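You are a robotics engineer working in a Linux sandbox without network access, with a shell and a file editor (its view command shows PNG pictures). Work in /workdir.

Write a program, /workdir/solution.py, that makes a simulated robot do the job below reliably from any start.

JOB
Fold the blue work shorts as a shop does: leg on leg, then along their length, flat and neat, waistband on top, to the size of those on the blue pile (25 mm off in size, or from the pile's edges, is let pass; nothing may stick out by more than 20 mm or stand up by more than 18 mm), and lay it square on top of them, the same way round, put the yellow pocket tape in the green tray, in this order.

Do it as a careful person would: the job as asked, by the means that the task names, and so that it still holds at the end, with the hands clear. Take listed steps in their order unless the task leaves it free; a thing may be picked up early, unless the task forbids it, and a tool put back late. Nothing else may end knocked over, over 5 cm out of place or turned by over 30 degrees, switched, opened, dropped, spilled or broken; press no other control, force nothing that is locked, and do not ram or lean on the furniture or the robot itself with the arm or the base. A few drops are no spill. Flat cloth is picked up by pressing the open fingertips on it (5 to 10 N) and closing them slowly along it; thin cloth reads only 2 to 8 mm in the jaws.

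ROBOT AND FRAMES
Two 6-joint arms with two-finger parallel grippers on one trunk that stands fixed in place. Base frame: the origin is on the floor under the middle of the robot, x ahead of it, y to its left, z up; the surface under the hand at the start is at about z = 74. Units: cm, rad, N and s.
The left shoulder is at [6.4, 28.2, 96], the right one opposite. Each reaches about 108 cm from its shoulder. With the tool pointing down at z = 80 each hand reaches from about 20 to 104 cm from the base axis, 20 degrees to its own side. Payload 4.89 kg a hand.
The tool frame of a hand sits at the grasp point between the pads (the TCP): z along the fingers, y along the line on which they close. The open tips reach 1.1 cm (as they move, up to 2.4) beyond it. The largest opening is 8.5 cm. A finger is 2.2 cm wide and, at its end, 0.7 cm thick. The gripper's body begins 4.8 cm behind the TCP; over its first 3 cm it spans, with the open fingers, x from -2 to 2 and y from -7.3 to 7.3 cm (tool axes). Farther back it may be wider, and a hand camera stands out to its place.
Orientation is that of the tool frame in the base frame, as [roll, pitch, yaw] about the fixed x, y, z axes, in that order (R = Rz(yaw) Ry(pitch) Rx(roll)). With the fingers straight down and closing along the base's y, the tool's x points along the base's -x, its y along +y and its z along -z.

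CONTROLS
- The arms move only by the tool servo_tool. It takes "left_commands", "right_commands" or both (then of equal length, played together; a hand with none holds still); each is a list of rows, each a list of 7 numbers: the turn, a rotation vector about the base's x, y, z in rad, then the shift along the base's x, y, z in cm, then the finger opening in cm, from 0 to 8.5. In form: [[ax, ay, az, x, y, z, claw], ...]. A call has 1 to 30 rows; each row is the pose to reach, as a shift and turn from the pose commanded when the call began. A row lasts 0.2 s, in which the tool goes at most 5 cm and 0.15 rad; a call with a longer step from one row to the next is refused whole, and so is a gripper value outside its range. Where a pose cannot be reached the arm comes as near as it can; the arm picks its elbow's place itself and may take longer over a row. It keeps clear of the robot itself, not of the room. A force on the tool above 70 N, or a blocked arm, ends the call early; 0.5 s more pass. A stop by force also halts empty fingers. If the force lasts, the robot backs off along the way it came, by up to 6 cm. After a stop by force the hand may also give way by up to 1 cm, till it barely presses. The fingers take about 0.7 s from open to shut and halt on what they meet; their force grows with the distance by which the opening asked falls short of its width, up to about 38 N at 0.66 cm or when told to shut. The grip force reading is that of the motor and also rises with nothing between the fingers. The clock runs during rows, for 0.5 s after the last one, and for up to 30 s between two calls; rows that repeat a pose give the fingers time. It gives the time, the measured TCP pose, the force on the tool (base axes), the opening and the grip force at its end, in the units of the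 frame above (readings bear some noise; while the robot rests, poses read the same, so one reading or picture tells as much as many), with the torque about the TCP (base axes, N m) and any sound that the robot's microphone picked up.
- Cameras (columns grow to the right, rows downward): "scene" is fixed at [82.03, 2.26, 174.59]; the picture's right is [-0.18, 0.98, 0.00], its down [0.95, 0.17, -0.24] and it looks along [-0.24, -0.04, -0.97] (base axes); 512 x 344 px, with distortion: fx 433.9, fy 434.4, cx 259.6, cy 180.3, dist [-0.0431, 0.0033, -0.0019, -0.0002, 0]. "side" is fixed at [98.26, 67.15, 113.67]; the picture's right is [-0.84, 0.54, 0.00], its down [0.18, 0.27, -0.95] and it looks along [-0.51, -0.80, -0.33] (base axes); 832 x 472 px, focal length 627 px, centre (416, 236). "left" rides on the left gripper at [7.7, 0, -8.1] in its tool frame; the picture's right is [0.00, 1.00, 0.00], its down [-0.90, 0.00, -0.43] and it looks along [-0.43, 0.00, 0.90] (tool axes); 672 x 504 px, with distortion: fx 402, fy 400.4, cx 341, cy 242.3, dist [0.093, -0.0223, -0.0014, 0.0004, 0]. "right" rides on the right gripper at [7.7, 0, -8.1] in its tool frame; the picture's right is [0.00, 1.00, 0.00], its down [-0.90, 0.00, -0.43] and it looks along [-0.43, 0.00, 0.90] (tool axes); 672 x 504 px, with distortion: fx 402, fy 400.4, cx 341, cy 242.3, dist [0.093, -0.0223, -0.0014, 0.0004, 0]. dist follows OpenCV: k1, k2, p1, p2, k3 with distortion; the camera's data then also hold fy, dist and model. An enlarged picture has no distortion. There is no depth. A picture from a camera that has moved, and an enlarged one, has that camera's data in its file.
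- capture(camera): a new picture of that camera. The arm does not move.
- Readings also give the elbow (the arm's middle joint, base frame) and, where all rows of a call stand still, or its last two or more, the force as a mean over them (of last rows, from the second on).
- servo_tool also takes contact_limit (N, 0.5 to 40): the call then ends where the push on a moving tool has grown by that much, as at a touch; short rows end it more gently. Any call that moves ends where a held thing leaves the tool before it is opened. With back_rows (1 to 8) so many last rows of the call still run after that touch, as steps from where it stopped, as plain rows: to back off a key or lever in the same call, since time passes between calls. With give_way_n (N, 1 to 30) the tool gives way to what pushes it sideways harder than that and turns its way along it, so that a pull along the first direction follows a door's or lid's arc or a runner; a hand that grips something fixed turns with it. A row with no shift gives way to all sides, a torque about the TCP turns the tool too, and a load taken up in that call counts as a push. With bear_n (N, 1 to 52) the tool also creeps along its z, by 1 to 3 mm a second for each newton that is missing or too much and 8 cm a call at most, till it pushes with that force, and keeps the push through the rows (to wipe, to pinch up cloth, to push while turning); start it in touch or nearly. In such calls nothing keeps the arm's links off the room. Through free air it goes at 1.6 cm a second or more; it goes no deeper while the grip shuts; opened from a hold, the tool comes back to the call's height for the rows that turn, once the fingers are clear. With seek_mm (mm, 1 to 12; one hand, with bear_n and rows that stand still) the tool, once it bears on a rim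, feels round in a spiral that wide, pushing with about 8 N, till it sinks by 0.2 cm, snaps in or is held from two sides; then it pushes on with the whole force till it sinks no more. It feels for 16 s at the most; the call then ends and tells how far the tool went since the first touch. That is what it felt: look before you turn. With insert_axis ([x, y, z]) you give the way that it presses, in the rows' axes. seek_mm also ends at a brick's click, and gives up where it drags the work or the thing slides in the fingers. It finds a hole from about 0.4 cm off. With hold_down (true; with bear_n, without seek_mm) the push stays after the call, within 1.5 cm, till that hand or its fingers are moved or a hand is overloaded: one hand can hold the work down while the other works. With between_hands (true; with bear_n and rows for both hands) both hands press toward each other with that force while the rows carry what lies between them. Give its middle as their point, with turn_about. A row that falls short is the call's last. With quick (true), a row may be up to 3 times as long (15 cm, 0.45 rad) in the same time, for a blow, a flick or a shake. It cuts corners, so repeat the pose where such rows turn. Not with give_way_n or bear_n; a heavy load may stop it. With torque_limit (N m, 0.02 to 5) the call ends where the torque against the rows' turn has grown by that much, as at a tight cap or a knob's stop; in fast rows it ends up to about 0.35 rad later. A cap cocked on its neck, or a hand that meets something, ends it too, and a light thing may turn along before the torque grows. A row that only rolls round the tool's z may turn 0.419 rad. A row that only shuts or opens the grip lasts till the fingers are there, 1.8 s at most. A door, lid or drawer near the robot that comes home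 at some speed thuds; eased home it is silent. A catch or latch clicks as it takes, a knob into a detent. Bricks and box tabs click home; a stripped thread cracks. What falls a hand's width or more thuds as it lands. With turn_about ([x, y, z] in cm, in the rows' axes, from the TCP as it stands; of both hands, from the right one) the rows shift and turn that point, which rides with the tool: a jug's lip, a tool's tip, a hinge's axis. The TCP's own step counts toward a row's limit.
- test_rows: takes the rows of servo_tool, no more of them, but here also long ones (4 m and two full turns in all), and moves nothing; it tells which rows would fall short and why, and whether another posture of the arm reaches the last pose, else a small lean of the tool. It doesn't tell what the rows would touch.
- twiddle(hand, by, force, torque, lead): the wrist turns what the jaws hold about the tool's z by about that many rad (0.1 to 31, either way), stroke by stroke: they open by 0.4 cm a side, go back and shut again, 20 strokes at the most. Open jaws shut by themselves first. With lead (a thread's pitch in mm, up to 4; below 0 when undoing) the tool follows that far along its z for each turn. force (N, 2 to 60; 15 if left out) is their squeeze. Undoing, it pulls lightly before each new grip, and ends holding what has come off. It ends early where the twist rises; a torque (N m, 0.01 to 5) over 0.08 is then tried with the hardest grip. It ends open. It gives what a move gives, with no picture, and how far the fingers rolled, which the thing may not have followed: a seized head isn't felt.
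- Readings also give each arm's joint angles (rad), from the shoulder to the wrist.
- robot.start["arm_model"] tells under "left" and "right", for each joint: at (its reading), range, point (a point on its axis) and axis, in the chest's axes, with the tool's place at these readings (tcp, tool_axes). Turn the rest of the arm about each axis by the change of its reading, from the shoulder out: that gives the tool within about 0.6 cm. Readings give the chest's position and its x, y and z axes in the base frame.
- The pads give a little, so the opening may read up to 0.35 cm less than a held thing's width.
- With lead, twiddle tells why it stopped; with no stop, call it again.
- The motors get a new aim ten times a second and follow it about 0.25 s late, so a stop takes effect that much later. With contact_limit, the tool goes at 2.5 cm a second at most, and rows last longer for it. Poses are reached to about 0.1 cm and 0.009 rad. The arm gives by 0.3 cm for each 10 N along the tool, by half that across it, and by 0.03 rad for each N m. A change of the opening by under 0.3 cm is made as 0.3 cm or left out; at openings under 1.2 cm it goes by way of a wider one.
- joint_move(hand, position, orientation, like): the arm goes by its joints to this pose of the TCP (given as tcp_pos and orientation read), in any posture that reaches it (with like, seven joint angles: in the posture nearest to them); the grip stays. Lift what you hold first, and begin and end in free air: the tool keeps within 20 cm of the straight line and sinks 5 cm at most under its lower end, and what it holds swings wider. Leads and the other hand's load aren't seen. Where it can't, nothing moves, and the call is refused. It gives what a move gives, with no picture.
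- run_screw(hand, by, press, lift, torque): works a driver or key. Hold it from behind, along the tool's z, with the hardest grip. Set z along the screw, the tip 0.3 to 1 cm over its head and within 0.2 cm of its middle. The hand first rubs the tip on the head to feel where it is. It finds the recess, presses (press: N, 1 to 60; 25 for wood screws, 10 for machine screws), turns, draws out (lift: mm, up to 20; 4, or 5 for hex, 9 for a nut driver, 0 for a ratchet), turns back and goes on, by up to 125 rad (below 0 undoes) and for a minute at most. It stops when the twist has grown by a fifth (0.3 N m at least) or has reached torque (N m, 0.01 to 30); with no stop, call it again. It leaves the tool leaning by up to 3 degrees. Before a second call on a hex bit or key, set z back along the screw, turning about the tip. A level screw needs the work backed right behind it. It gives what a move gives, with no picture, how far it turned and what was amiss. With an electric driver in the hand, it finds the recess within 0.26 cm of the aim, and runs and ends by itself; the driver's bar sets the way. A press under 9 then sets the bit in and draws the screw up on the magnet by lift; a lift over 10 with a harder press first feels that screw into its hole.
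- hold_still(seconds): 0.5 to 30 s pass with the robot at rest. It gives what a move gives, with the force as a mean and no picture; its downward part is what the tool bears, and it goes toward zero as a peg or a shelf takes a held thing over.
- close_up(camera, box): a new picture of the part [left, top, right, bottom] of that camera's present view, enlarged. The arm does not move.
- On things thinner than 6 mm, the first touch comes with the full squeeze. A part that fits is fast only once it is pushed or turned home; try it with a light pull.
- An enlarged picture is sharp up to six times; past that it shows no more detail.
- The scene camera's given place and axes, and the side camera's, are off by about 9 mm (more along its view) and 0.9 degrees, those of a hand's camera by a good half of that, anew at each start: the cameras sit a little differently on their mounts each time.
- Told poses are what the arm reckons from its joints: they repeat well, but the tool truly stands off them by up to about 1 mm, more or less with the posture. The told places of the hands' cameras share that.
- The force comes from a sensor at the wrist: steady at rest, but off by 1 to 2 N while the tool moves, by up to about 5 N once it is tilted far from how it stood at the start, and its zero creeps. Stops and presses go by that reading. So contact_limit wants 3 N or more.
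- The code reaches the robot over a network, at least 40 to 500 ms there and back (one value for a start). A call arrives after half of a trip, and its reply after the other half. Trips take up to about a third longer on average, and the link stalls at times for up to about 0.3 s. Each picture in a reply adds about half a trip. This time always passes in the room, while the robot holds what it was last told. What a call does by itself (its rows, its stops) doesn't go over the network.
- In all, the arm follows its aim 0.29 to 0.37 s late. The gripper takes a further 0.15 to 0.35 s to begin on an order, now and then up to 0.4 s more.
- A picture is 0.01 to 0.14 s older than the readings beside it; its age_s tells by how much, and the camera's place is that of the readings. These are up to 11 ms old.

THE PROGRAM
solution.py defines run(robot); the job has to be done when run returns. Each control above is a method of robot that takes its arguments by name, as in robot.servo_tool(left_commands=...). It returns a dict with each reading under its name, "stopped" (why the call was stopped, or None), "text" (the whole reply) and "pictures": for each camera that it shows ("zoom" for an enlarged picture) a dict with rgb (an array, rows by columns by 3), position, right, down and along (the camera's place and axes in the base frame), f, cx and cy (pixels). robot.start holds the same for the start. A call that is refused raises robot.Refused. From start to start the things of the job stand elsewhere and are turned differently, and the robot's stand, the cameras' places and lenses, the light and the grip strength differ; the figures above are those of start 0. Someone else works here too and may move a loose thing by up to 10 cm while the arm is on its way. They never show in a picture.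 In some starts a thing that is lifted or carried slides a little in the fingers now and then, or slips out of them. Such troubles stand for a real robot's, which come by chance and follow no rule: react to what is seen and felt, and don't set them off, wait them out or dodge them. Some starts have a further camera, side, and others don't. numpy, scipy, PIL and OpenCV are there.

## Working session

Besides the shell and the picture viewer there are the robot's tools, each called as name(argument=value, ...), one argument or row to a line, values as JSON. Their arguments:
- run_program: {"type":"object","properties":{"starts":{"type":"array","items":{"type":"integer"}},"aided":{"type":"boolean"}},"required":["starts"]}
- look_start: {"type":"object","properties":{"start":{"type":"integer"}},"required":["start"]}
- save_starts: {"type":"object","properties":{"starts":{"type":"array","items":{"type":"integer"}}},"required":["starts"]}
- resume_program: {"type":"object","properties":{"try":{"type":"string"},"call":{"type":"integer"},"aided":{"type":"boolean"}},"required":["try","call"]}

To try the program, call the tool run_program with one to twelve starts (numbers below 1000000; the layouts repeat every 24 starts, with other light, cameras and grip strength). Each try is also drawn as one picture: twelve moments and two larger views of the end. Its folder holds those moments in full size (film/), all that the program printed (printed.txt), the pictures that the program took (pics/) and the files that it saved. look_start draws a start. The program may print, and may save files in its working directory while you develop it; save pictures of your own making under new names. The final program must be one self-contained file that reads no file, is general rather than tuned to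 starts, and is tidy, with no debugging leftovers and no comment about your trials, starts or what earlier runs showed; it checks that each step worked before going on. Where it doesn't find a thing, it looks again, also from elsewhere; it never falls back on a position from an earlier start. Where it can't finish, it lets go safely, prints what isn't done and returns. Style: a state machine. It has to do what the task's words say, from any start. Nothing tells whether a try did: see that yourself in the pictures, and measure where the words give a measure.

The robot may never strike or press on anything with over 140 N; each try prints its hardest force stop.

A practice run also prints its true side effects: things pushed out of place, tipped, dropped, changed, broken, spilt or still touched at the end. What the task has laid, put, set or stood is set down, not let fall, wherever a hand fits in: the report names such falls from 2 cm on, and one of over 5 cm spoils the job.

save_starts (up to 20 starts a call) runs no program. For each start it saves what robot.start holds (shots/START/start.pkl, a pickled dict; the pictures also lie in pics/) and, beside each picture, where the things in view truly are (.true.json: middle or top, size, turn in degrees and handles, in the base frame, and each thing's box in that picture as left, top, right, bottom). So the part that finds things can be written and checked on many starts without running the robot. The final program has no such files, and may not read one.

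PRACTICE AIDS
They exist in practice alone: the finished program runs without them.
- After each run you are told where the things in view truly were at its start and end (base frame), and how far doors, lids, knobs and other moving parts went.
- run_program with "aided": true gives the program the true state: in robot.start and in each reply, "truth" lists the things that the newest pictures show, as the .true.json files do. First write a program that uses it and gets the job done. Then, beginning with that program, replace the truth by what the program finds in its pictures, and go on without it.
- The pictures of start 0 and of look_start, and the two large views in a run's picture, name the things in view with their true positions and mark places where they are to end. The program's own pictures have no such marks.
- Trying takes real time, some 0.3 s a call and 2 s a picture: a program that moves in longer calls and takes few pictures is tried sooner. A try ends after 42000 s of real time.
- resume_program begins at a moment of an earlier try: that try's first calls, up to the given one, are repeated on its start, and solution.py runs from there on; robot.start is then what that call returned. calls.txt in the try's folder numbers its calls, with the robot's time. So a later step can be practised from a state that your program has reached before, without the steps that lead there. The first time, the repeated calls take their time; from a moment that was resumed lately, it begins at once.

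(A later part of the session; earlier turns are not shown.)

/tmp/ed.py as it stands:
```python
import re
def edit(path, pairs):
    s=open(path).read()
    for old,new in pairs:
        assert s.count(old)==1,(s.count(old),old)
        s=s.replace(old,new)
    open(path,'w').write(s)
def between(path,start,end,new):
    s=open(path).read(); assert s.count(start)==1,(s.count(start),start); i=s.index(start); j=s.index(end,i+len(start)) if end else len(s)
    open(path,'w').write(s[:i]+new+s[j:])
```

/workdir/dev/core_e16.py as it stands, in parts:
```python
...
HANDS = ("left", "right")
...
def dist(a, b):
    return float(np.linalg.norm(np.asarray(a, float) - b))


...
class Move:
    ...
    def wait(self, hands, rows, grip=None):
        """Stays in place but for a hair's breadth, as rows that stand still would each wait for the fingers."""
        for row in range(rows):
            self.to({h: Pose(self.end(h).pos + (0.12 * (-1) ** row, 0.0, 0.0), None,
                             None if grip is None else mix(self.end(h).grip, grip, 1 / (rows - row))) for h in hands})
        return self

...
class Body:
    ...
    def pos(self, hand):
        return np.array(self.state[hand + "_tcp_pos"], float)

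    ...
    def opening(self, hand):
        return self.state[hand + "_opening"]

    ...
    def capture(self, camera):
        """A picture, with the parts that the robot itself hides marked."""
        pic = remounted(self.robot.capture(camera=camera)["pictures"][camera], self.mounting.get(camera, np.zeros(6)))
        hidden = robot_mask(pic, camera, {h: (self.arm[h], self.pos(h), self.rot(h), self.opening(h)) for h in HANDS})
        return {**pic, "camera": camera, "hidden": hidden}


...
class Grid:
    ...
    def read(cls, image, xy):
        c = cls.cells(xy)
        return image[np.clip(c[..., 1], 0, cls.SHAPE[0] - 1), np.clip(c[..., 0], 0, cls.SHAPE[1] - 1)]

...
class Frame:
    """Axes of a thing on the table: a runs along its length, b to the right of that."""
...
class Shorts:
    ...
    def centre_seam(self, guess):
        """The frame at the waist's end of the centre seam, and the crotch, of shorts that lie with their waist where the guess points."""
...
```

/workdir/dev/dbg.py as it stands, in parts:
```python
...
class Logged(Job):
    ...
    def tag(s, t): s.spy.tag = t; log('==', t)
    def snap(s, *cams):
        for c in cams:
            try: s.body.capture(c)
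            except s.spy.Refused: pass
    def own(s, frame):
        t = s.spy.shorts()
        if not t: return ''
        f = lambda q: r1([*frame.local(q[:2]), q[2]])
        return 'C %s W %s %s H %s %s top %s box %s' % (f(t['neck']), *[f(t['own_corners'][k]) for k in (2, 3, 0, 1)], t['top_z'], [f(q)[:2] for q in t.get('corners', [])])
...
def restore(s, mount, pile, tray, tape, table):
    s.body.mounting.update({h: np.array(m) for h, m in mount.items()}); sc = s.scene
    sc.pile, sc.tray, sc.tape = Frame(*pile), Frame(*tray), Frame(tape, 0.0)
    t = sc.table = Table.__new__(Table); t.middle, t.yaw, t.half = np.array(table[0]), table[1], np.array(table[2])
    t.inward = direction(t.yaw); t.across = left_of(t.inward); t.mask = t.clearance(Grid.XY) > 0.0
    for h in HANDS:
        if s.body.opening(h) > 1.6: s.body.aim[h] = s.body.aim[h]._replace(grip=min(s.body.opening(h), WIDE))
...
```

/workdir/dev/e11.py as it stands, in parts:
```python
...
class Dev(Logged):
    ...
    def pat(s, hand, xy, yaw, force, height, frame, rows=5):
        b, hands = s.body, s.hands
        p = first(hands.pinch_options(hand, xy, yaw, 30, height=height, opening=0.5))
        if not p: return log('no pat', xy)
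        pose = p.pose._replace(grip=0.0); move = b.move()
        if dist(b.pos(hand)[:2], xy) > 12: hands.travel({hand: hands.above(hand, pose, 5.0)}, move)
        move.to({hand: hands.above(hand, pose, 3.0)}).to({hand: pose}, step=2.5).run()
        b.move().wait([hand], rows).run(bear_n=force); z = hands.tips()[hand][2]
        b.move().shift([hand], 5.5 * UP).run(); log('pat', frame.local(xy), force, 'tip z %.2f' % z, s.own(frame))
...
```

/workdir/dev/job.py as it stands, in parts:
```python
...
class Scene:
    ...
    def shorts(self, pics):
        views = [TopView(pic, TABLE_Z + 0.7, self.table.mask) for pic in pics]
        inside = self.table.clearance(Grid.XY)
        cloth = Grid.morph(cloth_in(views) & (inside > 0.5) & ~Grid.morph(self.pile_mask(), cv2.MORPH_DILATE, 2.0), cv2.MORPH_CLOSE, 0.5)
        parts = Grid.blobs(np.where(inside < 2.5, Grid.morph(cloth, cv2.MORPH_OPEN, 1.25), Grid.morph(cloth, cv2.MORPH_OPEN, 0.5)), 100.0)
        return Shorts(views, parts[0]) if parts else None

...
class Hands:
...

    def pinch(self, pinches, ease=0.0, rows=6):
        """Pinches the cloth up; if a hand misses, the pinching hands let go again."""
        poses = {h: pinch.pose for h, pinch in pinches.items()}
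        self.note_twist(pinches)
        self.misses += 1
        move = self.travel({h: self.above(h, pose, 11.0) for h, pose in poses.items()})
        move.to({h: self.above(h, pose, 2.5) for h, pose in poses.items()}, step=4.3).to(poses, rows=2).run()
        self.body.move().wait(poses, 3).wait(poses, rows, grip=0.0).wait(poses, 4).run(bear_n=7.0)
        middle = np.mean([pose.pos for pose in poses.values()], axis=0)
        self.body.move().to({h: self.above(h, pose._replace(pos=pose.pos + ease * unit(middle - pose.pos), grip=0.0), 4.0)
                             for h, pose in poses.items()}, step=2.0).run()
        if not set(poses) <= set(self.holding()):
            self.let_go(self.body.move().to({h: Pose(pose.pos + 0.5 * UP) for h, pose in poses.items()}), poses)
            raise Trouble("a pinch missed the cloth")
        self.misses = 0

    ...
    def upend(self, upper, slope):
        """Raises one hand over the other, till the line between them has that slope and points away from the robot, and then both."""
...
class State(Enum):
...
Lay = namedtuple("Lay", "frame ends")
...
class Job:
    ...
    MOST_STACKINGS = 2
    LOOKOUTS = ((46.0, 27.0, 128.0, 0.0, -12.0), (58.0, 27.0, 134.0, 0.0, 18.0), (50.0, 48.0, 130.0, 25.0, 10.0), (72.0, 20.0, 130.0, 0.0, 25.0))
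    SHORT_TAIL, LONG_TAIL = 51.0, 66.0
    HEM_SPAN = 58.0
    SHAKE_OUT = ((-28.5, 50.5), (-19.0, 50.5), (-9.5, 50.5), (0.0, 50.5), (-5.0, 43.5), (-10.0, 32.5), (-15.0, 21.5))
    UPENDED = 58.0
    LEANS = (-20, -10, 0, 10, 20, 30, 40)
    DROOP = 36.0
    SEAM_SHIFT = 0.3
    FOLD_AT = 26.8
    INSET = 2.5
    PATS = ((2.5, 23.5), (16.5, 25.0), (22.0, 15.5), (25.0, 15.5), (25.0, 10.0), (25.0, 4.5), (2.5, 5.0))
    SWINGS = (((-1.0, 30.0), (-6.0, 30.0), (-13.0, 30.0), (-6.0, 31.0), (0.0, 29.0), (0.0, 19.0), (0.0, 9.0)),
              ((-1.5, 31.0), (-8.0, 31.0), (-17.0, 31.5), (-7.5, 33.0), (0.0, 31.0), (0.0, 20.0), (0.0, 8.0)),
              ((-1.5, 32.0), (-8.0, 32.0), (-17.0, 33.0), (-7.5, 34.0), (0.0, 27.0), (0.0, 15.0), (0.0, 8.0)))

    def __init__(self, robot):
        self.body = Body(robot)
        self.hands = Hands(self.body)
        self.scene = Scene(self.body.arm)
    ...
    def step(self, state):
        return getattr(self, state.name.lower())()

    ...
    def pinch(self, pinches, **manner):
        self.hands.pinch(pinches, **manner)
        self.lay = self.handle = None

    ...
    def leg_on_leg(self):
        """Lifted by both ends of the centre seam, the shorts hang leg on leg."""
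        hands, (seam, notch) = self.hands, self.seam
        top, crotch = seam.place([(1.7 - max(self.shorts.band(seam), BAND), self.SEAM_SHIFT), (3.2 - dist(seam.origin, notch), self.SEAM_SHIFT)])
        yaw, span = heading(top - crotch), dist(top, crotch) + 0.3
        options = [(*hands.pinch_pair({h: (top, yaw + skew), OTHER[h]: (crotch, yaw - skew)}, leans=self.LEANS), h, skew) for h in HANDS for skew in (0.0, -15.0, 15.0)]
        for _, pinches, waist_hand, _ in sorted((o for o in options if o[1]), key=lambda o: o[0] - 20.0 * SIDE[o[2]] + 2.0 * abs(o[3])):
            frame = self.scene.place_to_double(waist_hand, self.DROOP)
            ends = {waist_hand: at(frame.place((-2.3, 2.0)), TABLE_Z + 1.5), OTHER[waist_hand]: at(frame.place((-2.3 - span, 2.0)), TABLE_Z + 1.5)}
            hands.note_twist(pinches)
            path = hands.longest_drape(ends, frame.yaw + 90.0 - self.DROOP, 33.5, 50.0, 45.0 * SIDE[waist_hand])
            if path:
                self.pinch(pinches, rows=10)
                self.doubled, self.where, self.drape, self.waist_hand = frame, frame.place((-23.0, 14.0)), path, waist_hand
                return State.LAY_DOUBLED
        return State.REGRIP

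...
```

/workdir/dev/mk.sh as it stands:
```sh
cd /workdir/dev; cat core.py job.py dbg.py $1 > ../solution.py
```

```bash
cd /workdir/dev; sed -n 44,52p ../runs/018_start102/calls.txt | cut -c1-160; sed -n 108,113p ../runs/018_start102/calls.txt | cut -c1-120
cat > /tmp/e.py <<'EOF'
exec(open('/tmp/ed.py').read())
edit('job.py',[
("    def pinch(self, pinches, ease=0.0, rows=6):","    def pinch(self, pinches, ease=0.0, rows=6, force=7.0):"),
("run(bear_n=7.0)","run(bear_n=force)"),
("(crotch, yaw - skew)}, leans=self.LEANS), h, skew)","(crotch, yaw - skew)}, opening=self.SEAM_OPENING, leans=self.LEANS), h, skew)"),
("                self.pinch(pinches, rows=10)\n                self.doubled","                self.pinch(pinches, rows=10, force=self.SEAM_FORCE)\n                self.doubled"),
("    SEAM_SHIFT = 0.3\n","    SEAM_SHIFT = 0.3\n    SEAM_OPENING = 7.0\n    SEAM_FORCE = 7.0\n"),
])
EOF
python3 /tmp/e.py
cat > x1.py <<'EOF'
R102 = ({'left': [-0.13, 0.21, -0.06, -0.06, 0.26, 0.02], 'right': [0.13, -0.03, 0.2, -0.16, 0.3, 0.16]}, ([42.1, -21.0], 11.42), ([30.5, -31.1], 90.0), [36.3, -49.3], ([53.6, -1.2], -0.5, [30.8, 54.5]))
class Dev(Logged):
    SEAM_OPENING = 7.0
    SEAM_FORCE = 7.0
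    FULL = True
    def run(s):
        restore(s, *R102); s.lay = Lay(Frame((39.0, 14.0), -0.5), [np.array([39.2, 42.3]), np.array([38.8, -14.4])])
        pics = [s.body.capture(h) for h in HANDS]; s.shorts = s.scene.shorts(pics); s.seam = s.shorts.centre_seam(s.lay.frame)
        s.step(State.LEG_ON_LEG); h = s.hands; s.tag('LAY_DOUBLED')
        def say(w):
            t = s.spy.shorts(); C = np.array(t['neck'])
            print(w, 'open', [s.body.opening(k) for k in HANDS], 'C from hand %.1f' % dist(C, s.body.pos(s.waist_hand)), 'W gap', [round(dist(C, t['own_corners'][k]), 1) for k in (2, 3)])
        say('lift'); s.snap('left'); h.upend(s.waist_hand, s.UPENDED).wait(HANDS, 3).run(); say('upend'); s.snap('side', 'scene')
        if s.FULL and dist(np.array(s.spy.shorts()['neck']), s.body.pos(s.waist_hand)) < 9:
            s.step(State.LAY_DOUBLED); s.step(State.CHECK_LEGS); print(s.own(s.doubled))
def run(robot): Dev(robot).run()
EOF
sh mk.sh x1.py
```

```text
44 90.2 s servo_tool
45 94.2 s servo_tool
46 96.4 s servo_tool
47 98.8 s servo_tool
48 98.8 s capture
49 99.0 s capture
50 104.9 s servo_tool
51 109.1 s servo_tool
52 110.3 s servo_tool
108 228.4 s capture
109 230.3 s servo_tool
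110 230.4 s capture
111 230.5 s capture
112 236.1 s servo_tool
113 240.2 s servo_tool
```

```bash
cd /workdir/dev; cat core.py
```

```text
"""Folds the work shorts onto their pile, then puts the pocket tape in the tray.

Lengths are in cm and angles in degrees, in the robot's base frame.
"""
from collections import Counter, namedtuple
from enum import Enum, auto
from itertools import product

import cv2
import numpy as np
from scipy.ndimage import map_coordinates
from scipy.optimize import least_squares
from scipy.spatial.transform import Rotation

HANDS = ("left", "right")
SIDE = {"left": 1.0, "right": -1.0}
OTHER = {"left": "right", "right": "left"}
TABLE_Z = 74.0
UP = np.array([0.0, 0.0, 1.0])
DOWN = np.diag([-1.0, 1.0, -1.0])
WIDE = 8.5
FINGERTIP = 2.4
HAND_CORNERS = np.array([(10.0, -2.0, -8.1), (10.0, 2.0, -8.1), *product((-2.0, 2.0), (-7.3, 7.3), (-4.8,))])

WAIST, BAND, RISE, HIP, LENGTH = 37.6, 4.0, 28.7, 27.3, 46.5
HALF_SHORTS = np.array([(0.0, 0.0), (0.0, WAIST / 2), (-27.0, HIP), (-LENGTH, 29.7), (-LENGTH, 5.5), (-RISE, 0.0)])
HALF_WIDTHS = ((-2.0, 18.9), (-12.0, 22.8), (-21.0, 25.0))
TAPE_LABEL_Z = TABLE_Z + 2.6
TAPE_GRIP_Z = TABLE_Z + 2.5
TRAY_MIDDLE_Z = TABLE_Z + 1.2
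TRAY_OUTLINE = np.array([(-7.0, -4.3), (7.0, -4.3), (7.0, 4.3), (-7.0, 4.3)])
PILE_SIZE = np.array([26.9, 30.6])
PILE_TOP = TABLE_Z + 3.2
PILE_OUTLINE = np.array([(0.0, -0.2), (26.9, 0.0), (26.9, 19.0), (23.0, 19.0), (19.4, 21.2), (19.4, 28.8),
                         (18.0, 28.9), (17.9, 30.4), (4.0, 29.0), (0.0, 27.3)])


# ---------------------------------------------------------------- geometry

def first(items):
    """The first item that is there, or None."""
    return next((item for item in items if item is not None), None)


def unit(v):
    v = np.asarray(v, float)
    return v / max(np.linalg.norm(v), 1e-9)


def dist(a, b):
    return float(np.linalg.norm(np.asarray(a, float) - b))


def mix(a, b, share):
    return a + share * (b - a)


def heading(v):
    return float(np.degrees(np.arctan2(v[1], v[0])))


def direction(degrees):
    return np.array([np.cos(np.radians(degrees)), np.sin(np.radians(degrees))])


def left_of(v):
    return np.array([-v[1], v[0]])


def wrap(degrees, period=360.0):
    return (degrees + period / 2) % period - period / 2


def at(xy, z):
    return np.array([xy[0], xy[1], z], float)


def turn(axis, degrees):
    return Rotation.from_rotvec(unit(axis) * np.radians(degrees)).as_matrix()


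def tool(yaw, tilt=0.0, towards=None):
    """Fingers down and turned by yaw, then their tips swung by tilt towards a heading."""
    axis = at(-left_of(direction(yaw if towards is None else towards)), 0.0)
    return turn(axis, tilt) @ turn(UP, yaw) @ DOWN


def finger_reach(opening):
    """How far the fingertips stand beyond the TCP."""
    return FINGERTIP - 0.017 * opening ** 2


class Arm:
    """Closed-form reach and link positions of one arm."""

    OFFSET, UPPER, FORE, WRIST, TOOL = 13.3, 42.5, 39.2, 10.0, 24.2

    def __init__(self, start, hand):
        self.side = SIDE[hand]
        self.base = np.add(start["arm_model"][hand]["point"][0], start["chest position"])

    def azimuth(self, pos):
        d = np.asarray(pos[:2], float) - self.base[:2]
        return heading(d) + self.side * np.degrees(np.arcsin(self.OFFSET / max(np.linalg.norm(d), 14.0)))

    def wrist(self, pos, rot):
        centre = pos - self.TOOL * rot[:, 2]
        normal = at(left_of(direction(self.azimuth(centre))), 0.0)
        axis = unit(np.cross(rot[:, 2], normal))
        return centre, normal, axis, centre - self.WRIST * axis + self.side * self.OFFSET * normal

    def roll(self, pose):
        """How far the last joint is turned from the middle of its range."""
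        axis = self.wrist(pose.pos, pose.rot)[2]
        return heading((-axis @ pose.rot[:, 0], axis @ pose.rot[:, 1]))

    def reaches(self, pos, rot, spare=1.5):
        _, normal, axis, wrist = self.wrist(pos, rot)
        return (17.0 < dist(wrist, self.base) < self.UPPER + self.FORE - spare
                and abs(normal @ rot[:, 2]) < 0.9 and axis @ rot[:, 0] < 0.9)

    def within(self, pos, rot, spare=1.5):
        """The place, drawn in or out as far as the reach asks."""
        to_base = (self.base - pos)[:2]
        step = at(unit(to_base) * np.sign(np.linalg.norm(to_base) - 55.0), 0.0)
        return next((pos + k * step for k in range(13) if self.reaches(pos + k * step, rot, spare)), pos)

    def leaning_path(self, tips, rot, spare=1.5):
        """Poses with the shut fingertips at the tips, all swung out or in from rot as little as the reach asks.

        A pose is raised a little where the hand's body would touch the table.
        """
        axis = at(-left_of(direction(self.azimuth(tips[-1]))), 0.0)
        for tilt in sorted(np.arange(-50.0, 100.0, 2.5), key=abs):
            leaned = turn(axis, tilt) @ rot
            places = np.array(tips) - FINGERTIP * leaned[:, 2]
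            raised = np.maximum(TABLE_Z + 0.8 - places[:, 2] - (HAND_CORNERS @ leaned[2]).min(), 0.0)
            places[:, 2] += raised
            if leaned[2, 2] < 0.2 and raised.max() < 4.5 and all(self.reaches(pos, leaned, spare) for pos in places[::-1]):
                return [Pose(pos, leaned) for pos in places]
        return None

    def leaning(self, tip, rot):
        return first(self.leaning_path([tip], rot) or [])

    def spheres(self, pos, rot):
        """Centres and radii of balls that cover the arm and its hand."""
        centre, normal, axis, wrist = self.wrist(pos, rot)
        line, span = unit(wrist - self.base), dist(wrist, self.base)
        along = (self.UPPER ** 2 - self.FORE ** 2 + span ** 2) / (2 * span)
        elbow = self.base + along * line + np.sqrt(max(self.UPPER ** 2 - along ** 2, 0)) * np.cross(line, normal)
        inward = -self.side * self.OFFSET * normal
        links = [(self.base + inward, elbow + inward, 7.5), (elbow + inward, elbow, 7.5), (elbow, wrist, 6.5),
                 (wrist, wrist + inward, 6.5), (wrist + inward - 3 * axis, centre, 6.5),
                 (centre - 3 * rot[:, 2], pos - 12 * rot[:, 2], 6.0),
                 (pos + rot @ [0, -5, -7], pos + rot @ [0, 5, -7], 4.0),
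                 (pos + rot @ [0, -4, -1], pos + rot @ [0, 4, -1], 3.0),
                 (pos + rot @ [4, 0, -12], pos + rot @ [8, 0, -9], 4.0)]
        parts = [np.linspace([*a, r], [*b, r], int(dist(a, b) / 3) + 2) for a, b, r in links]
        return np.vstack(parts)


# ---------------------------------------------------------------- motion

class Trouble(Exception):
    """A step did not go as planned; the state machine decides how to go on."""


class Pose(namedtuple("Pose", "pos rot grip", defaults=(None, None, None))):

    @property
    def tip(self):
        return self.pos + FINGERTIP * self.rot[:, 2]


class Move:
    """Rows of 0.2 s for one or both hands, put together leg by leg and then played."""

    def __init__(self, body):
        self.body = body
        self.rows = [dict(body.aim)]
        self.hands = set()

    def end(self, hand):
        return self.rows[-1][hand]

    def to(self, goals, step=4.5, rows=1, smooth=False):
        """A leg to the goals, as straight as the reach allows; what a goal leaves out stays as it is."""
        legs = {}
        for hand, goal in goals.items():
            start = self.end(hand)
            shift = np.zeros(3) if goal.pos is None else goal.pos - start.pos
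            spin = np.zeros(3) if goal.rot is None else Rotation.from_matrix(goal.rot @ start.rot.T).as_rotvec()
            legs[hand] = start, shift, spin, 0.0 if goal.grip is None else goal.grip - start.grip
            rows = max(rows, np.linalg.norm(shift) / step, np.linalg.norm(spin) / (0.03 * max(step, 4.5)))
        count = int(np.ceil(rows * (1.5 if smooth else 1.0) - 1e-6))
        for s in np.arange(1, count + 1) / count:
            s = s * s * (3 - 2 * s) if smooth else s
            row = dict(self.rows[-1])
            for hand, (start, shift, spin, widen) in legs.items():
                pos, rot = start.pos + s * shift, Rotation.from_rotvec(s * spin).as_matrix() @ start.rot
                row[hand] = Pose(self.body.arm[hand].within(pos, rot, 0.5) if s < 1.0 else pos, rot, start.grip + s * widen)
            self.rows.append(row)
        self.hands.update(goals)
        return self

    def shift(self, hands, by, grip=None, **pace):
        return self.to({h: Pose(self.end(h).pos + by, None, grip) for h in hands}, **pace)

    def wait(self, hands, rows, grip=None):
        """Stays in place but for a hair's breadth, as rows that stand still would each wait for the fingers."""
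        for row in range(rows):
            self.to({h: Pose(self.end(h).pos + (0.12 * (-1) ** row, 0.0, 0.0), None,
                             None if grip is None else mix(self.end(h).grip, grip, 1 / (rows - row))) for h in hands})
        return self

    def run(self, **options):
        stopped = self.play(**options)
        if stopped:
            raise Trouble(stopped)

    def play(self, **options):
        """Returns why the robot stopped early, or None."""
        body, todo = self.body, self.rows[1:]
        while todo:
            rows = {h: np.array([self.command(body.aim[h], row[h]) for row in todo[:30]]) for h in self.hands}
            turned = np.max([np.linalg.norm(r[:, :3], axis=1) for r in rows.values()], axis=0)
            count = max(int(np.cumprod(turned < 2.0).sum()), 1)
            steps = np.vstack([np.diff(r[:count], axis=0, prepend=0.0) for r in rows.values()])
            quick = np.linalg.norm(steps[:, 3:6], axis=1).max() > 4.98 or np.linalg.norm(steps[:, :3], axis=1).max() > 0.149
            commands = {h + "_commands": np.round(r[:count], 4).tolist() for h, r in rows.items()}
            body.state = body.robot.servo_tool(**commands, **options, **({"quick": True} if quick else {}))
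            last, todo = todo[count - 1], todo[count:]
            for hand in self.hands:
                body.aim[hand] = Pose(body.pos(hand), body.rot(hand), last[hand].grip)
            if body.state["stopped"]:
                return body.state["stopped"]
            if any(dist(body.pos(h), last[h].pos) > 2.5 or dist(body.rot(h), last[h].rot) > 0.12 for h in self.hands):
                return "an arm fell short"
        return None

    @staticmethod
    def command(base, pose):
        return [*Rotation.from_matrix(pose.rot @ base.rot.T).as_rotvec(), *(pose.pos - base.pos), np.clip(pose.grip, 0.0, WIDE)]


class Body:
    """The robot's two hands: where they are, and what they see."""

    CAMERA = np.array([7.7, 0.0, -8.1])
    SIGHT = 21.0

    def __init__(self, robot):
        self.robot = robot
        self.state = robot.start
        self.arm = {h: Arm(robot.start, h) for h in HANDS}
        self.mounting = {}
        self.aim = {h: Pose(self.pos(h), self.rot(h), WIDE if self.opening(h) > 1.6 else 0.0) for h in HANDS}

    def pos(self, hand):
        return np.array(self.state[hand + "_tcp_pos"], float)

    def rot(self, hand):
        return Rotation.from_euler("xyz", self.state[hand + "_orientation"]).as_matrix()

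    def opening(self, hand):
        return self.state[hand + "_opening"]

    def move(self):
        return Move(self)

    def gap(self, poses):
        """The least distance between the two arms."""
        a, b = (self.arm[h].spheres(poses[h].pos, poses[h].rot) for h in HANDS)
        return float((np.linalg.norm(a[:, None, :3] - b[:, :3], axis=2) - a[:, None, 3] - b[:, 3]).min())

    def viewpoint(self, hand, target, distance, yaw=None):
        """The most upright pose from which the camera sees a place on the table clear of the fingers."""
        arm = self.arm[hand]
        azimuth = arm.azimuth(target)
        side = at(left_of(direction(azimuth if yaw is None else yaw)), 0.0)
        for slant in np.radians(sorted(np.arange(-40.0, 70.0, 4.0), key=lambda s: abs(s - 1.0))):
            sight = at(np.sin(slant) * direction(azimuth), -np.cos(slant))
            y = unit(side - (side @ sight) * sight)
            z = turn(y, self.SIGHT) @ sight
            rot = np.column_stack([np.cross(y, z), y, z])
            pos = at(target, TABLE_Z) - distance * sight - rot @ self.CAMERA
            if arm.reaches(pos, rot):
                return Pose(pos, rot, WIDE)
        raise Trouble("no view of that place")

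    def capture(self, camera):
        """A picture, with the parts that the robot itself hides marked."""
        pic = remounted(self.robot.capture(camera=camera)["pictures"][camera], self.mounting.get(camera, np.zeros(6)))
        hidden = robot_mask(pic, camera, {h: (self.arm[h], self.pos(h), self.rot(h), self.opening(h)) for h in HANDS})
        return {**pic, "camera": camera, "hidden": hidden}


# ---------------------------------------------------------------- pictures

def camera_axes(pic):
    return np.array([pic["right"], pic["down"], pic["along"]], float).T


def remounted(pic, error):
    """The picture with its camera shifted and turned by the error, in the camera's own axes."""
    axes = camera_axes(pic)
    right, down, along = (axes @ Rotation.from_rotvec(error[3:], degrees=True).as_matrix()).T
    return {**pic, "position": pic["position"] + axes @ error[:3], "right": right, "down": down, "along": along}


def mounting_error(sightings):
    """The camera's error that makes its sightings of one mark agree, and the worst miss that is left."""
    def misses(x):
        found = []
        for pic, point in sightings:
            moved = remounted(pic, x[:6])
            ray = camera_axes(moved) @ camera_axes(pic).T @ (point - pic["position"])
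            found.append((moved["position"] + ray * (point[2] - moved["position"][2]) / ray[2])[:2] - x[6:])
        return np.ravel(found)

    fit = least_squares(lambda x: np.r_[misses(x) / 0.15, x[:6] / 0.5], np.r_[np.zeros(6), sightings[-1][1][:2]]).x
    return fit[:6], np.abs(misses(fit)).max()


def project(pic, points):
    d = np.asarray(points, np.float32) - np.float32(pic["position"])
    depth = d @ np.float32(pic["along"])
    safe = np.maximum(depth, 0.5)
    x, y = d @ np.float32(pic["right"]) / safe, d @ np.float32(pic["down"]) / safe
    k1, k2, p1, p2, _ = pic.get("dist", np.zeros(5))
    r2 = np.minimum(x * x + y * y, 1.5)
    gain = 1 + r2 * (k1 + r2 * k2)
    u = pic["cx"] + pic["f"] * (x * gain + 2 * p1 * x * y + p2 * (r2 + 2 * x * x))
    v = pic["cy"] + pic.get("fy", pic["f"]) * (y * gain + 2 * p2 * x * y + p1 * (r2 + 2 * y * y))
    return np.stack([u, v], -1).astype(np.float32), depth


def robot_mask(pic, camera, hands):
    mask = np.zeros(pic["rgb"].shape[:2], np.uint8)
    for hand, (arm, pos, rot, opening) in hands.items():
        if hand == camera:
            for side in (-1, 1):
                inner, end = opening / 2 - 0.5, finger_reach(opening) + 0.3
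                finger = [(x, side * y, z) for x in (-1.65, 1.65) for y, z in
                          ((inner, end), (inner + 2.0, end), (inner + 4.1, -3.5), (inner - 0.6, -5.0), (inner + 4.1, -5.0))]
                pixels, _ = project(pic, pos + np.array(finger) @ rot.T)
< truncated lines 349-431 >
...ercentile(warm, 85)], axis=0)
        colour -= white
        self.light = colour[..., 0]
        self.green = colour[..., 1] - colour[..., 0]
        self.blue = colour[..., 2] - colour[..., 0]
        grey = np.log(cv2.GaussianBlur(pic["rgb"].astype(np.float32).sum(2), (0, 0), 0.7) + 10.0)
        self.grey = cv2.GaussianBlur(cv2.remap(grey, pixels, None, cv2.INTER_LINEAR), (0, 0), 0.8)

    def table(self):
        return self.seen & (self.light > -0.42) & (np.abs(self.blue) < 0.12) & (np.abs(self.green) < 0.07)

    def cloth(self):
        return (self.seen & (self.blue - 0.2 * self.light > 0.3) & (self.blue > -0.1) & (self.light < -0.3)
                & (self.green < 0.72 * self.blue + 0.08))

    def yellow(self):
        return self.seen & (self.blue < -0.55) & (self.green < 0.1) & (self.green > -0.4) & (self.light > -0.9)

    def tray(self):
        return self.seen & (self.green > 0.4) & (self.green - self.blue > 0.3)


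def cloth_in(views):
    """Cells that some view shows as cloth and none as bare table."""
    return np.any([v.cloth() for v in views], axis=0) & ~np.any([v.table() for v in views], axis=0)


def best_span(values):
    """First and last index of the run with the largest sum."""
    total = np.r_[0.0, np.cumsum(values)]
    last = int(np.argmax(total - np.minimum.accumulate(total)))
    return int(np.argmin(total[:last + 1])), last


def best_path(gain, bend):
    """For each row the column of the path that gathers the most gain, where a step sideways costs bend."""
    total, steps = gain[0], []
    for row in gain[1:]:
        ways = np.array([np.r_[-np.inf, total[:-1]] - bend, total, np.r_[total[1:], -np.inf] - bend])
        total = ways.max(0) + row
        steps.append(ways.argmax(0) - 1)
    path = [int(total.argmax())]
    for step in steps[::-1]:
        path.insert(0, path[0] + step[path[0]])
    return np.arange(len(gain)), np.array(path)


class Table:
    """The rectangle of the table top; inward points from its near edge to its far edge."""

    def __init__(self, views):
        votes = np.zeros(Grid.SHAPE, np.float32)
        for v in views:
            plain = v.table()
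            votes += np.where(plain, np.clip(1.4 + 5 * v.light, -0.3, 1), np.where(v.cloth() | v.tray(), -0.05, -1.0)) * v.seen
        votes = np.clip(votes, -1, 1) - 0.02
        parts = Grid.blobs(Grid.morph(votes > 0.5, cv2.MORPH_OPEN, 1.5), 1500.0)
        if not parts:
            raise Trouble("the table is not in view")
        (cx, cy), (w, h), angle = cv2.minAreaRect(Grid.outline(parts[0]).astype(np.float32))
        angle += 90.0 if w > h else 0.0
        angle += 180.0 if direction(angle) @ (cx, cy) < 0 else 0.0
        fits = [self.fit(votes, np.array([cx, cy]), angle + change) for change in np.arange(-6.0, 6.1, 0.5)]
        _, self.yaw, self.middle, self.half = max(fits, key=lambda f: f[0])
        self.yaw = wrap(self.yaw)
        self.inward = direction(self.yaw)
        self.across = left_of(self.inward)
        self.mask = self.clearance(Grid.XY) > 0.0

    @staticmethod
    def fit(votes, middle, yaw):
        steps = np.arange(-80.0, 80.0, 0.5)
        axes = np.array([direction(yaw), left_of(direction(yaw))])
        cut = Grid.read(votes, middle + steps[:, None, None] * axes[0] + steps[None, :, None] * axes[1])
        rows, cols = (130, 190), (90, 230)
        for _ in range(3):
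            rows = best_span(cut[:, cols[0]:cols[1]].sum(1))
            cols = best_span(cut[rows[0]:rows[1]].sum(0))
        spans = np.array([rows, cols]) * 0.5 - 80.25
        return cut[rows[0]:rows[1], cols[0]:cols[1]].sum(), yaw, middle + spans.mean(1) @ axes, np.diff(spans)[:, 0] / 2

    def clearance(self, xy):
        """How far a point lies inside the nearest edge."""
        d = np.asarray(xy) - self.middle
        return np.minimum(self.half[0] - np.abs(d @ self.inward), self.half[1] - np.abs(d @ self.across))


def inward_at(mask, point, radius=5.0):
    inside = Grid.XY[mask]
    return unit(inside[np.linalg.norm(inside - point, axis=1) < radius].mean(0) - point)


def corners(mask, radius=4.0):
    """Convex corners of an outline, the sharpest first, as (tip, inward direction, opening angle)."""
    size = 2 * int(radius / Grid.CELL) + 1
    disc = cv2.getStructuringElement(cv2.MORPH_ELLIPSE, (size, size)).astype(np.float32)
    line = Grid.outline(mask)
    angle = 360.0 * Grid.read(cv2.filter2D(mask.astype(np.float32), -1, disc / disc.sum()), line)
    found = []
    for k in np.argsort(angle):
        if angle[k] > 150.0:
            break
        if all(dist(line[k], tip) > 1.5 * radius for tip, _, _ in found):
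            found.append((line[k], inward_at(mask, line[k]), float(angle[k])))
    return found


class Frame:
    """Axes of a thing on the table: a runs along its length, b to the right of that."""

    def __init__(self, origin, yaw):
        self.origin, self.yaw = np.asarray(origin, float), yaw
        self.a = direction(yaw)
        self.b = -left_of(self.a)

    def place(self, ab):
        return self.origin + np.asarray(ab, float) @ np.array([self.a, self.b])

    def local(self, xy):
        return (np.asarray(xy) - self.origin) @ np.array([self.a, self.b]).T

    def moved(self, ab):
        return Frame(self.place(ab), self.yaw)

    def along(self, points, weights=None):
        """The frame shifted sideways and turned so that its a axis runs through the points."""
        slope, offset = np.polyfit(*self.local(points).T, 1, w=weights)
        return Frame(self.place((0.0, offset)), self.yaw - np.degrees(np.arctan(slope)))


def patch(a_range, b_range, count=8):
    return np.array([(a, b) for a in np.linspace(*a_range, count) for b in np.linspace(*b_range, count)])


def line_between(start, end, spacing=0.5):
    return np.linspace(start, end, int(dist(start, end) / spacing) + 2)


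def along_outline(polygon, spacing=1.0):
    return np.vstack([line_between(p, q, spacing)[:-1] for p, q in zip(polygon, np.roll(polygon, -1, axis=0))])


def whole_part(view, mask, table, least, most):
    """The largest part of the mask on the table, if its area is right and all of it is in the picture."""
    parts = Grid.blobs(Grid.morph(mask & (table.clearance(Grid.XY) > -1.0), cv2.MORPH_CLOSE, 0.5), least)
    return next((part for part in parts if Grid.area(part) < most and view.seen[Grid.morph(part, cv2.MORPH_DILATE, 0.5)].all()), None)


def find_tape(pic, table):
    view = TopView(pic, TAPE_LABEL_Z, table.mask)
    part = whole_part(view, view.yellow(), table, 8.0, 50.0)
    if part is None or table.clearance(Grid.XY[part].mean(0)) < 1.0 or np.ptp(Grid.XY[part], axis=0).max() > 10.0:
        return None
    label = part & (view.light < -0.7) & (view.blue > -0.3)
    return Frame(Grid.XY[label if Grid.area(label) > 2.0 else part].mean(0), table.yaw)


def find_tray(pic, table):
    view = TopView(pic, TRAY_MIDDLE_Z, table.mask)
    part = whole_part(view, view.tray(), table, 70.0, 250.0)
    if part is None:
        return None
    middle, (w, h), angle = cv2.minAreaRect(Grid.outline(part).astype(np.float32))
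    return Frame(middle, angle + (90.0 if h > w else 0.0))


def find_pile(pics, table):
    """The pile's frame, from the corner where its fold meets its straight side."""
    views = [TopView(pic, PILE_TOP - 0.6, table.mask) for pic in pics]
    cloth = Grid.morph(cloth_in(views) & (table.clearance(Grid.XY) > -2.0), cv2.MORPH_CLOSE, 0.5)
    votes = (cloth.astype(np.float32) - (np.any([v.table() for v in views], axis=0) & ~cloth))[::4, ::4]
    middle, best = PILE_SIZE / 2, (-np.inf,)
    for yaw in range(0, 360, 6):
        shape = np.round(Frame((25, 25), yaw).place(PILE_OUTLINE - middle) * 16).astype(np.int32)
        inside = cv2.fillPoly(np.zeros((51, 51), np.uint8), [shape], 1, shift=4)
        ring = cv2.dilate(inside, np.ones((5, 5), np.uint8)) - inside
        score = cv2.filter2D(votes, -1, (inside / inside.sum() - ring / ring.sum()).astype(np.float32) / 2)
        cell = np.unravel_index(np.argmax(score), score.shape)
        best = max(best, (score[cell], yaw, *Grid.XY[::4, ::4][cell]))
    if best[0] < 0.7:
        return None
    outside, rim = Grid.outside(cloth), along_outline(PILE_OUTLINE) - middle
    start = np.array(best[1:])
    fit = least_squares(lambda p: outside(Frame(p[1:] + start[1:] - 10.0, p[0] + start[0] - 10.0).place(rim)), [10.0] * 3,
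                        loss="cauchy", f_scale=0.5, diff_step=0.01).x + start - 10.0
    return Frame(fit[1:], wrap(fit[0])).moved(-middle)


def far_edge(pic, pile, table):
    """How far the cloth reaches ahead, in lanes along the pile's length; NaN in lanes that are hidden."""
    view, ahead = TopView(pic, PILE_TOP, table.mask), np.arange(22.0, 40.0, 0.25)
    lanes = pile.place(np.dstack(np.meshgrid(ahead, np.arange(4.0, 14.1))))
    cloth, bare = Grid.read(view.cloth(), lanes) & (table.clearance(lanes) > 1.0), Grid.read(view.seen & ~view.cloth(), lanes)
    ends = [best_span(lane)[1] for lane in cloth * 1.0 - bare]
    return np.array([ahead[end - 1] if end and lane[end:end + 6].any() else np.nan for end, lane in zip(ends, bare | (table.clearance(lanes) < 1.0))])


def stack_fault(pic, pile, table):
    """What is amiss with the shorts on the pile, or None."""
    view = TopView(pic, PILE_TOP + 0.8, table.mask)
    shape = Grid.fill(pile.place(PILE_OUTLINE))
    cloth = Grid.morph(view.cloth() & (table.clearance(Grid.XY) > 1.5), cv2.MORPH_OPEN, 0.5)
    stack = first(part for part in Grid.blobs(cloth, 300.0) if (part & shape).any())
    if stack is None:
        raise Trouble("the pile is not in view")
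    if np.max(np.abs(pile.local(Grid.XY[stack]) - PILE_SIZE / 2) - PILE_SIZE / 2) > 2.3 or Grid.depth(~shape)[stack].max() > 3.5:
        return "the shorts stick out over the pile"
    grey = Grid.sample(view.grey, pile.place(np.dstack(np.meshgrid(np.arange(3.25, 25.3, 0.25), np.arange(2.5, 15.6, 0.5)))))
    ridge = np.clip(grey[:, 3:-3] - np.maximum(grey[:, :-6], grey[:, 6:]), -0.05, 0.2)
    return "a fold runs across the top of the shorts" if ridge[best_path(ridge, 0.004)].mean() > 0.07 else None


class Shorts:
    """The shorts as they lie on the table, seen from above."""

    def __init__(self, views, mask):
        self.views, self.mask = views, mask
        self.outside = Grid.outside(mask)
        self.outline = Grid.outline(mask)
        self.middle = Grid.XY[mask].mean(0)
        self.area = Grid.area(mask)
        self.seen = np.any([view.seen for view in views], axis=0)

    def all_in_view(self, table):
        rim = Grid.morph(self.mask, cv2.MORPH_DILATE, 1.0) & ~self.mask & table.mask
        return bool(rim.any() and self.seen[rim].mean() > 0.95)

    def edge(self, start, way, most):
        """How far one goes from start before leaving the cloth."""
        steps = np.arange(0.0, most, 0.1)
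        inside = self.outside(start + steps[:, None] * way) < 0.0
        return most if inside.all() else float(steps[np.argmin(inside)])

    def farthest(self, way):
        return self.outline[np.argmax(self.outline @ way)]

    def two_corners(self, frame, flare):
        """The left and the right corner of the end that the frame points to; with more flare, ones farther to the sides."""
        return [self.farthest(frame.a - SIDE[h] * flare * frame.b) for h in HANDS]

    def notch(self, start, end):
        """How far the cloth's edge recedes from the line between two points."""
        return float(self.outside(line_between(mix(start, end, 0.25), mix(start, end, 0.75))).max())

    def trace(self, frame, length, stray):
        """Follows a stitched line back from the frame's origin; gives its points and how plain each is."""
        strip = frame.place(np.dstack(np.meshgrid(-np.arange(0.0, length, 0.5), np.arange(-stray - 0.5, stray + 0.51, 0.25), indexing="ij")))
        gain = 0.0
        for view in self.views:
            grey = Grid.sample(view.grey, strip)
            valley = np.minimum(grey[:, :-4], grey[:, 4:]) - grey[:, 2:-2]
            faint = np.maximum(grey[:, :-4], grey[:, 4:]) - grey[:, 2:-2] < 0.2
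            gain = np.maximum(gain, np.clip((valley - 0.008) / 0.018, 0.0, 1.4) * faint * Grid.read(view.seen, strip[:, 2:-2]))
        path = best_path(gain, 0.3)
        return strip[:, 2:-2][path], np.minimum(gain[path], 1.0)

    def centre_seam(self, guess):
        """The frame at the waist's end of the centre seam, and the crotch, of shorts that lie with their waist where the guess points."""
        for _ in range(2):
            left, right = self.two_corners(guess, 0.5)
            guess = Frame(mix(left, right, 0.5), heading(left - right) - 90.0)
        across = np.arange(-8.0, 8.1, 0.25)
        depths = np.array([15.0 + self.edge(guess.place((-15.0, b)), -guess.a, 25.0) for b in across])
        seam = Frame(guess.origin, heading(guess.origin - guess.place((-depths.min(), across[depths < depths.min() + 0.8].mean()))))
        points, plain = self.trace(seam.moved((-5.5, 0.0)), 20.0, 4.0)
        if plain.mean() > 0.6:
            seam = seam.along(points, plain + 0.01)
        top, crotch = (seam.place((start + way * self.edge(seam.place((start, 0.0)), way * seam.a, 20.0), 0.0)) for start, way in ((-8.0, 1.0), (-18.0, -1.0)))
        return Frame(top, seam.yaw), crotch

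    def widths(self, seam):
        """By how much each half is wider than a flat one, from the waist down to the hip."""
        return np.array([[8.0 + self.edge(seam.place((a, 8.0 * side)), side * seam.b, 26.0) - width
                          for a, width in HALF_WIDTHS] for side in (-1.0, 1.0)])

    def band(self, seam):
        """How far the waistband's stitching lies from the waist's edge: less than its depth where it is tucked under."""
        points, plain = self.trace(Frame(seam.place((-4.5, -14.0)), seam.yaw + 90.0), 28.0, 3.5)
        return float(-np.median(seam.local(points[14:-14])[:, 0])) if plain.mean() > 0.5 else BAND

    def doubled(self, guess):
        """The frame at the waist's end of the fold of shorts that lie leg on leg."""
        frame = guess
        for _ in range(2):
            starts = frame.place([(a, 10.0) for a in np.arange(-26.0, -3.9, 1.0)])
            frame = frame.along([start - self.edge(start, -frame.b, 16.0) * frame.b for start in starts])
        ahead = np.median([self.edge(frame.place((-10.0, b)), frame.a, 18.0) for b in np.arange(2.0, 14.0)])
        return frame.moved((ahead - 10.0, 0.0))

    def lacks(self, polygon, table):
        """How far the cloth falls short of a shape's outline, where that lies on the table."""
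        rim = along_outline(polygon)
        rim = rim[(table.clearance(rim) > 1.5) & Grid.read(self.seen, rim)]
        return float(self.outside(rim).max()) if len(rim) else np.inf

    def beyond(self, polygon):
        """How far the cloth sticks out of a shape, and where."""
        out = Grid.read(Grid.depth(~Grid.fill(polygon)), self.outline)
        return float(out.max()), self.outline[np.argmax(out)]
```

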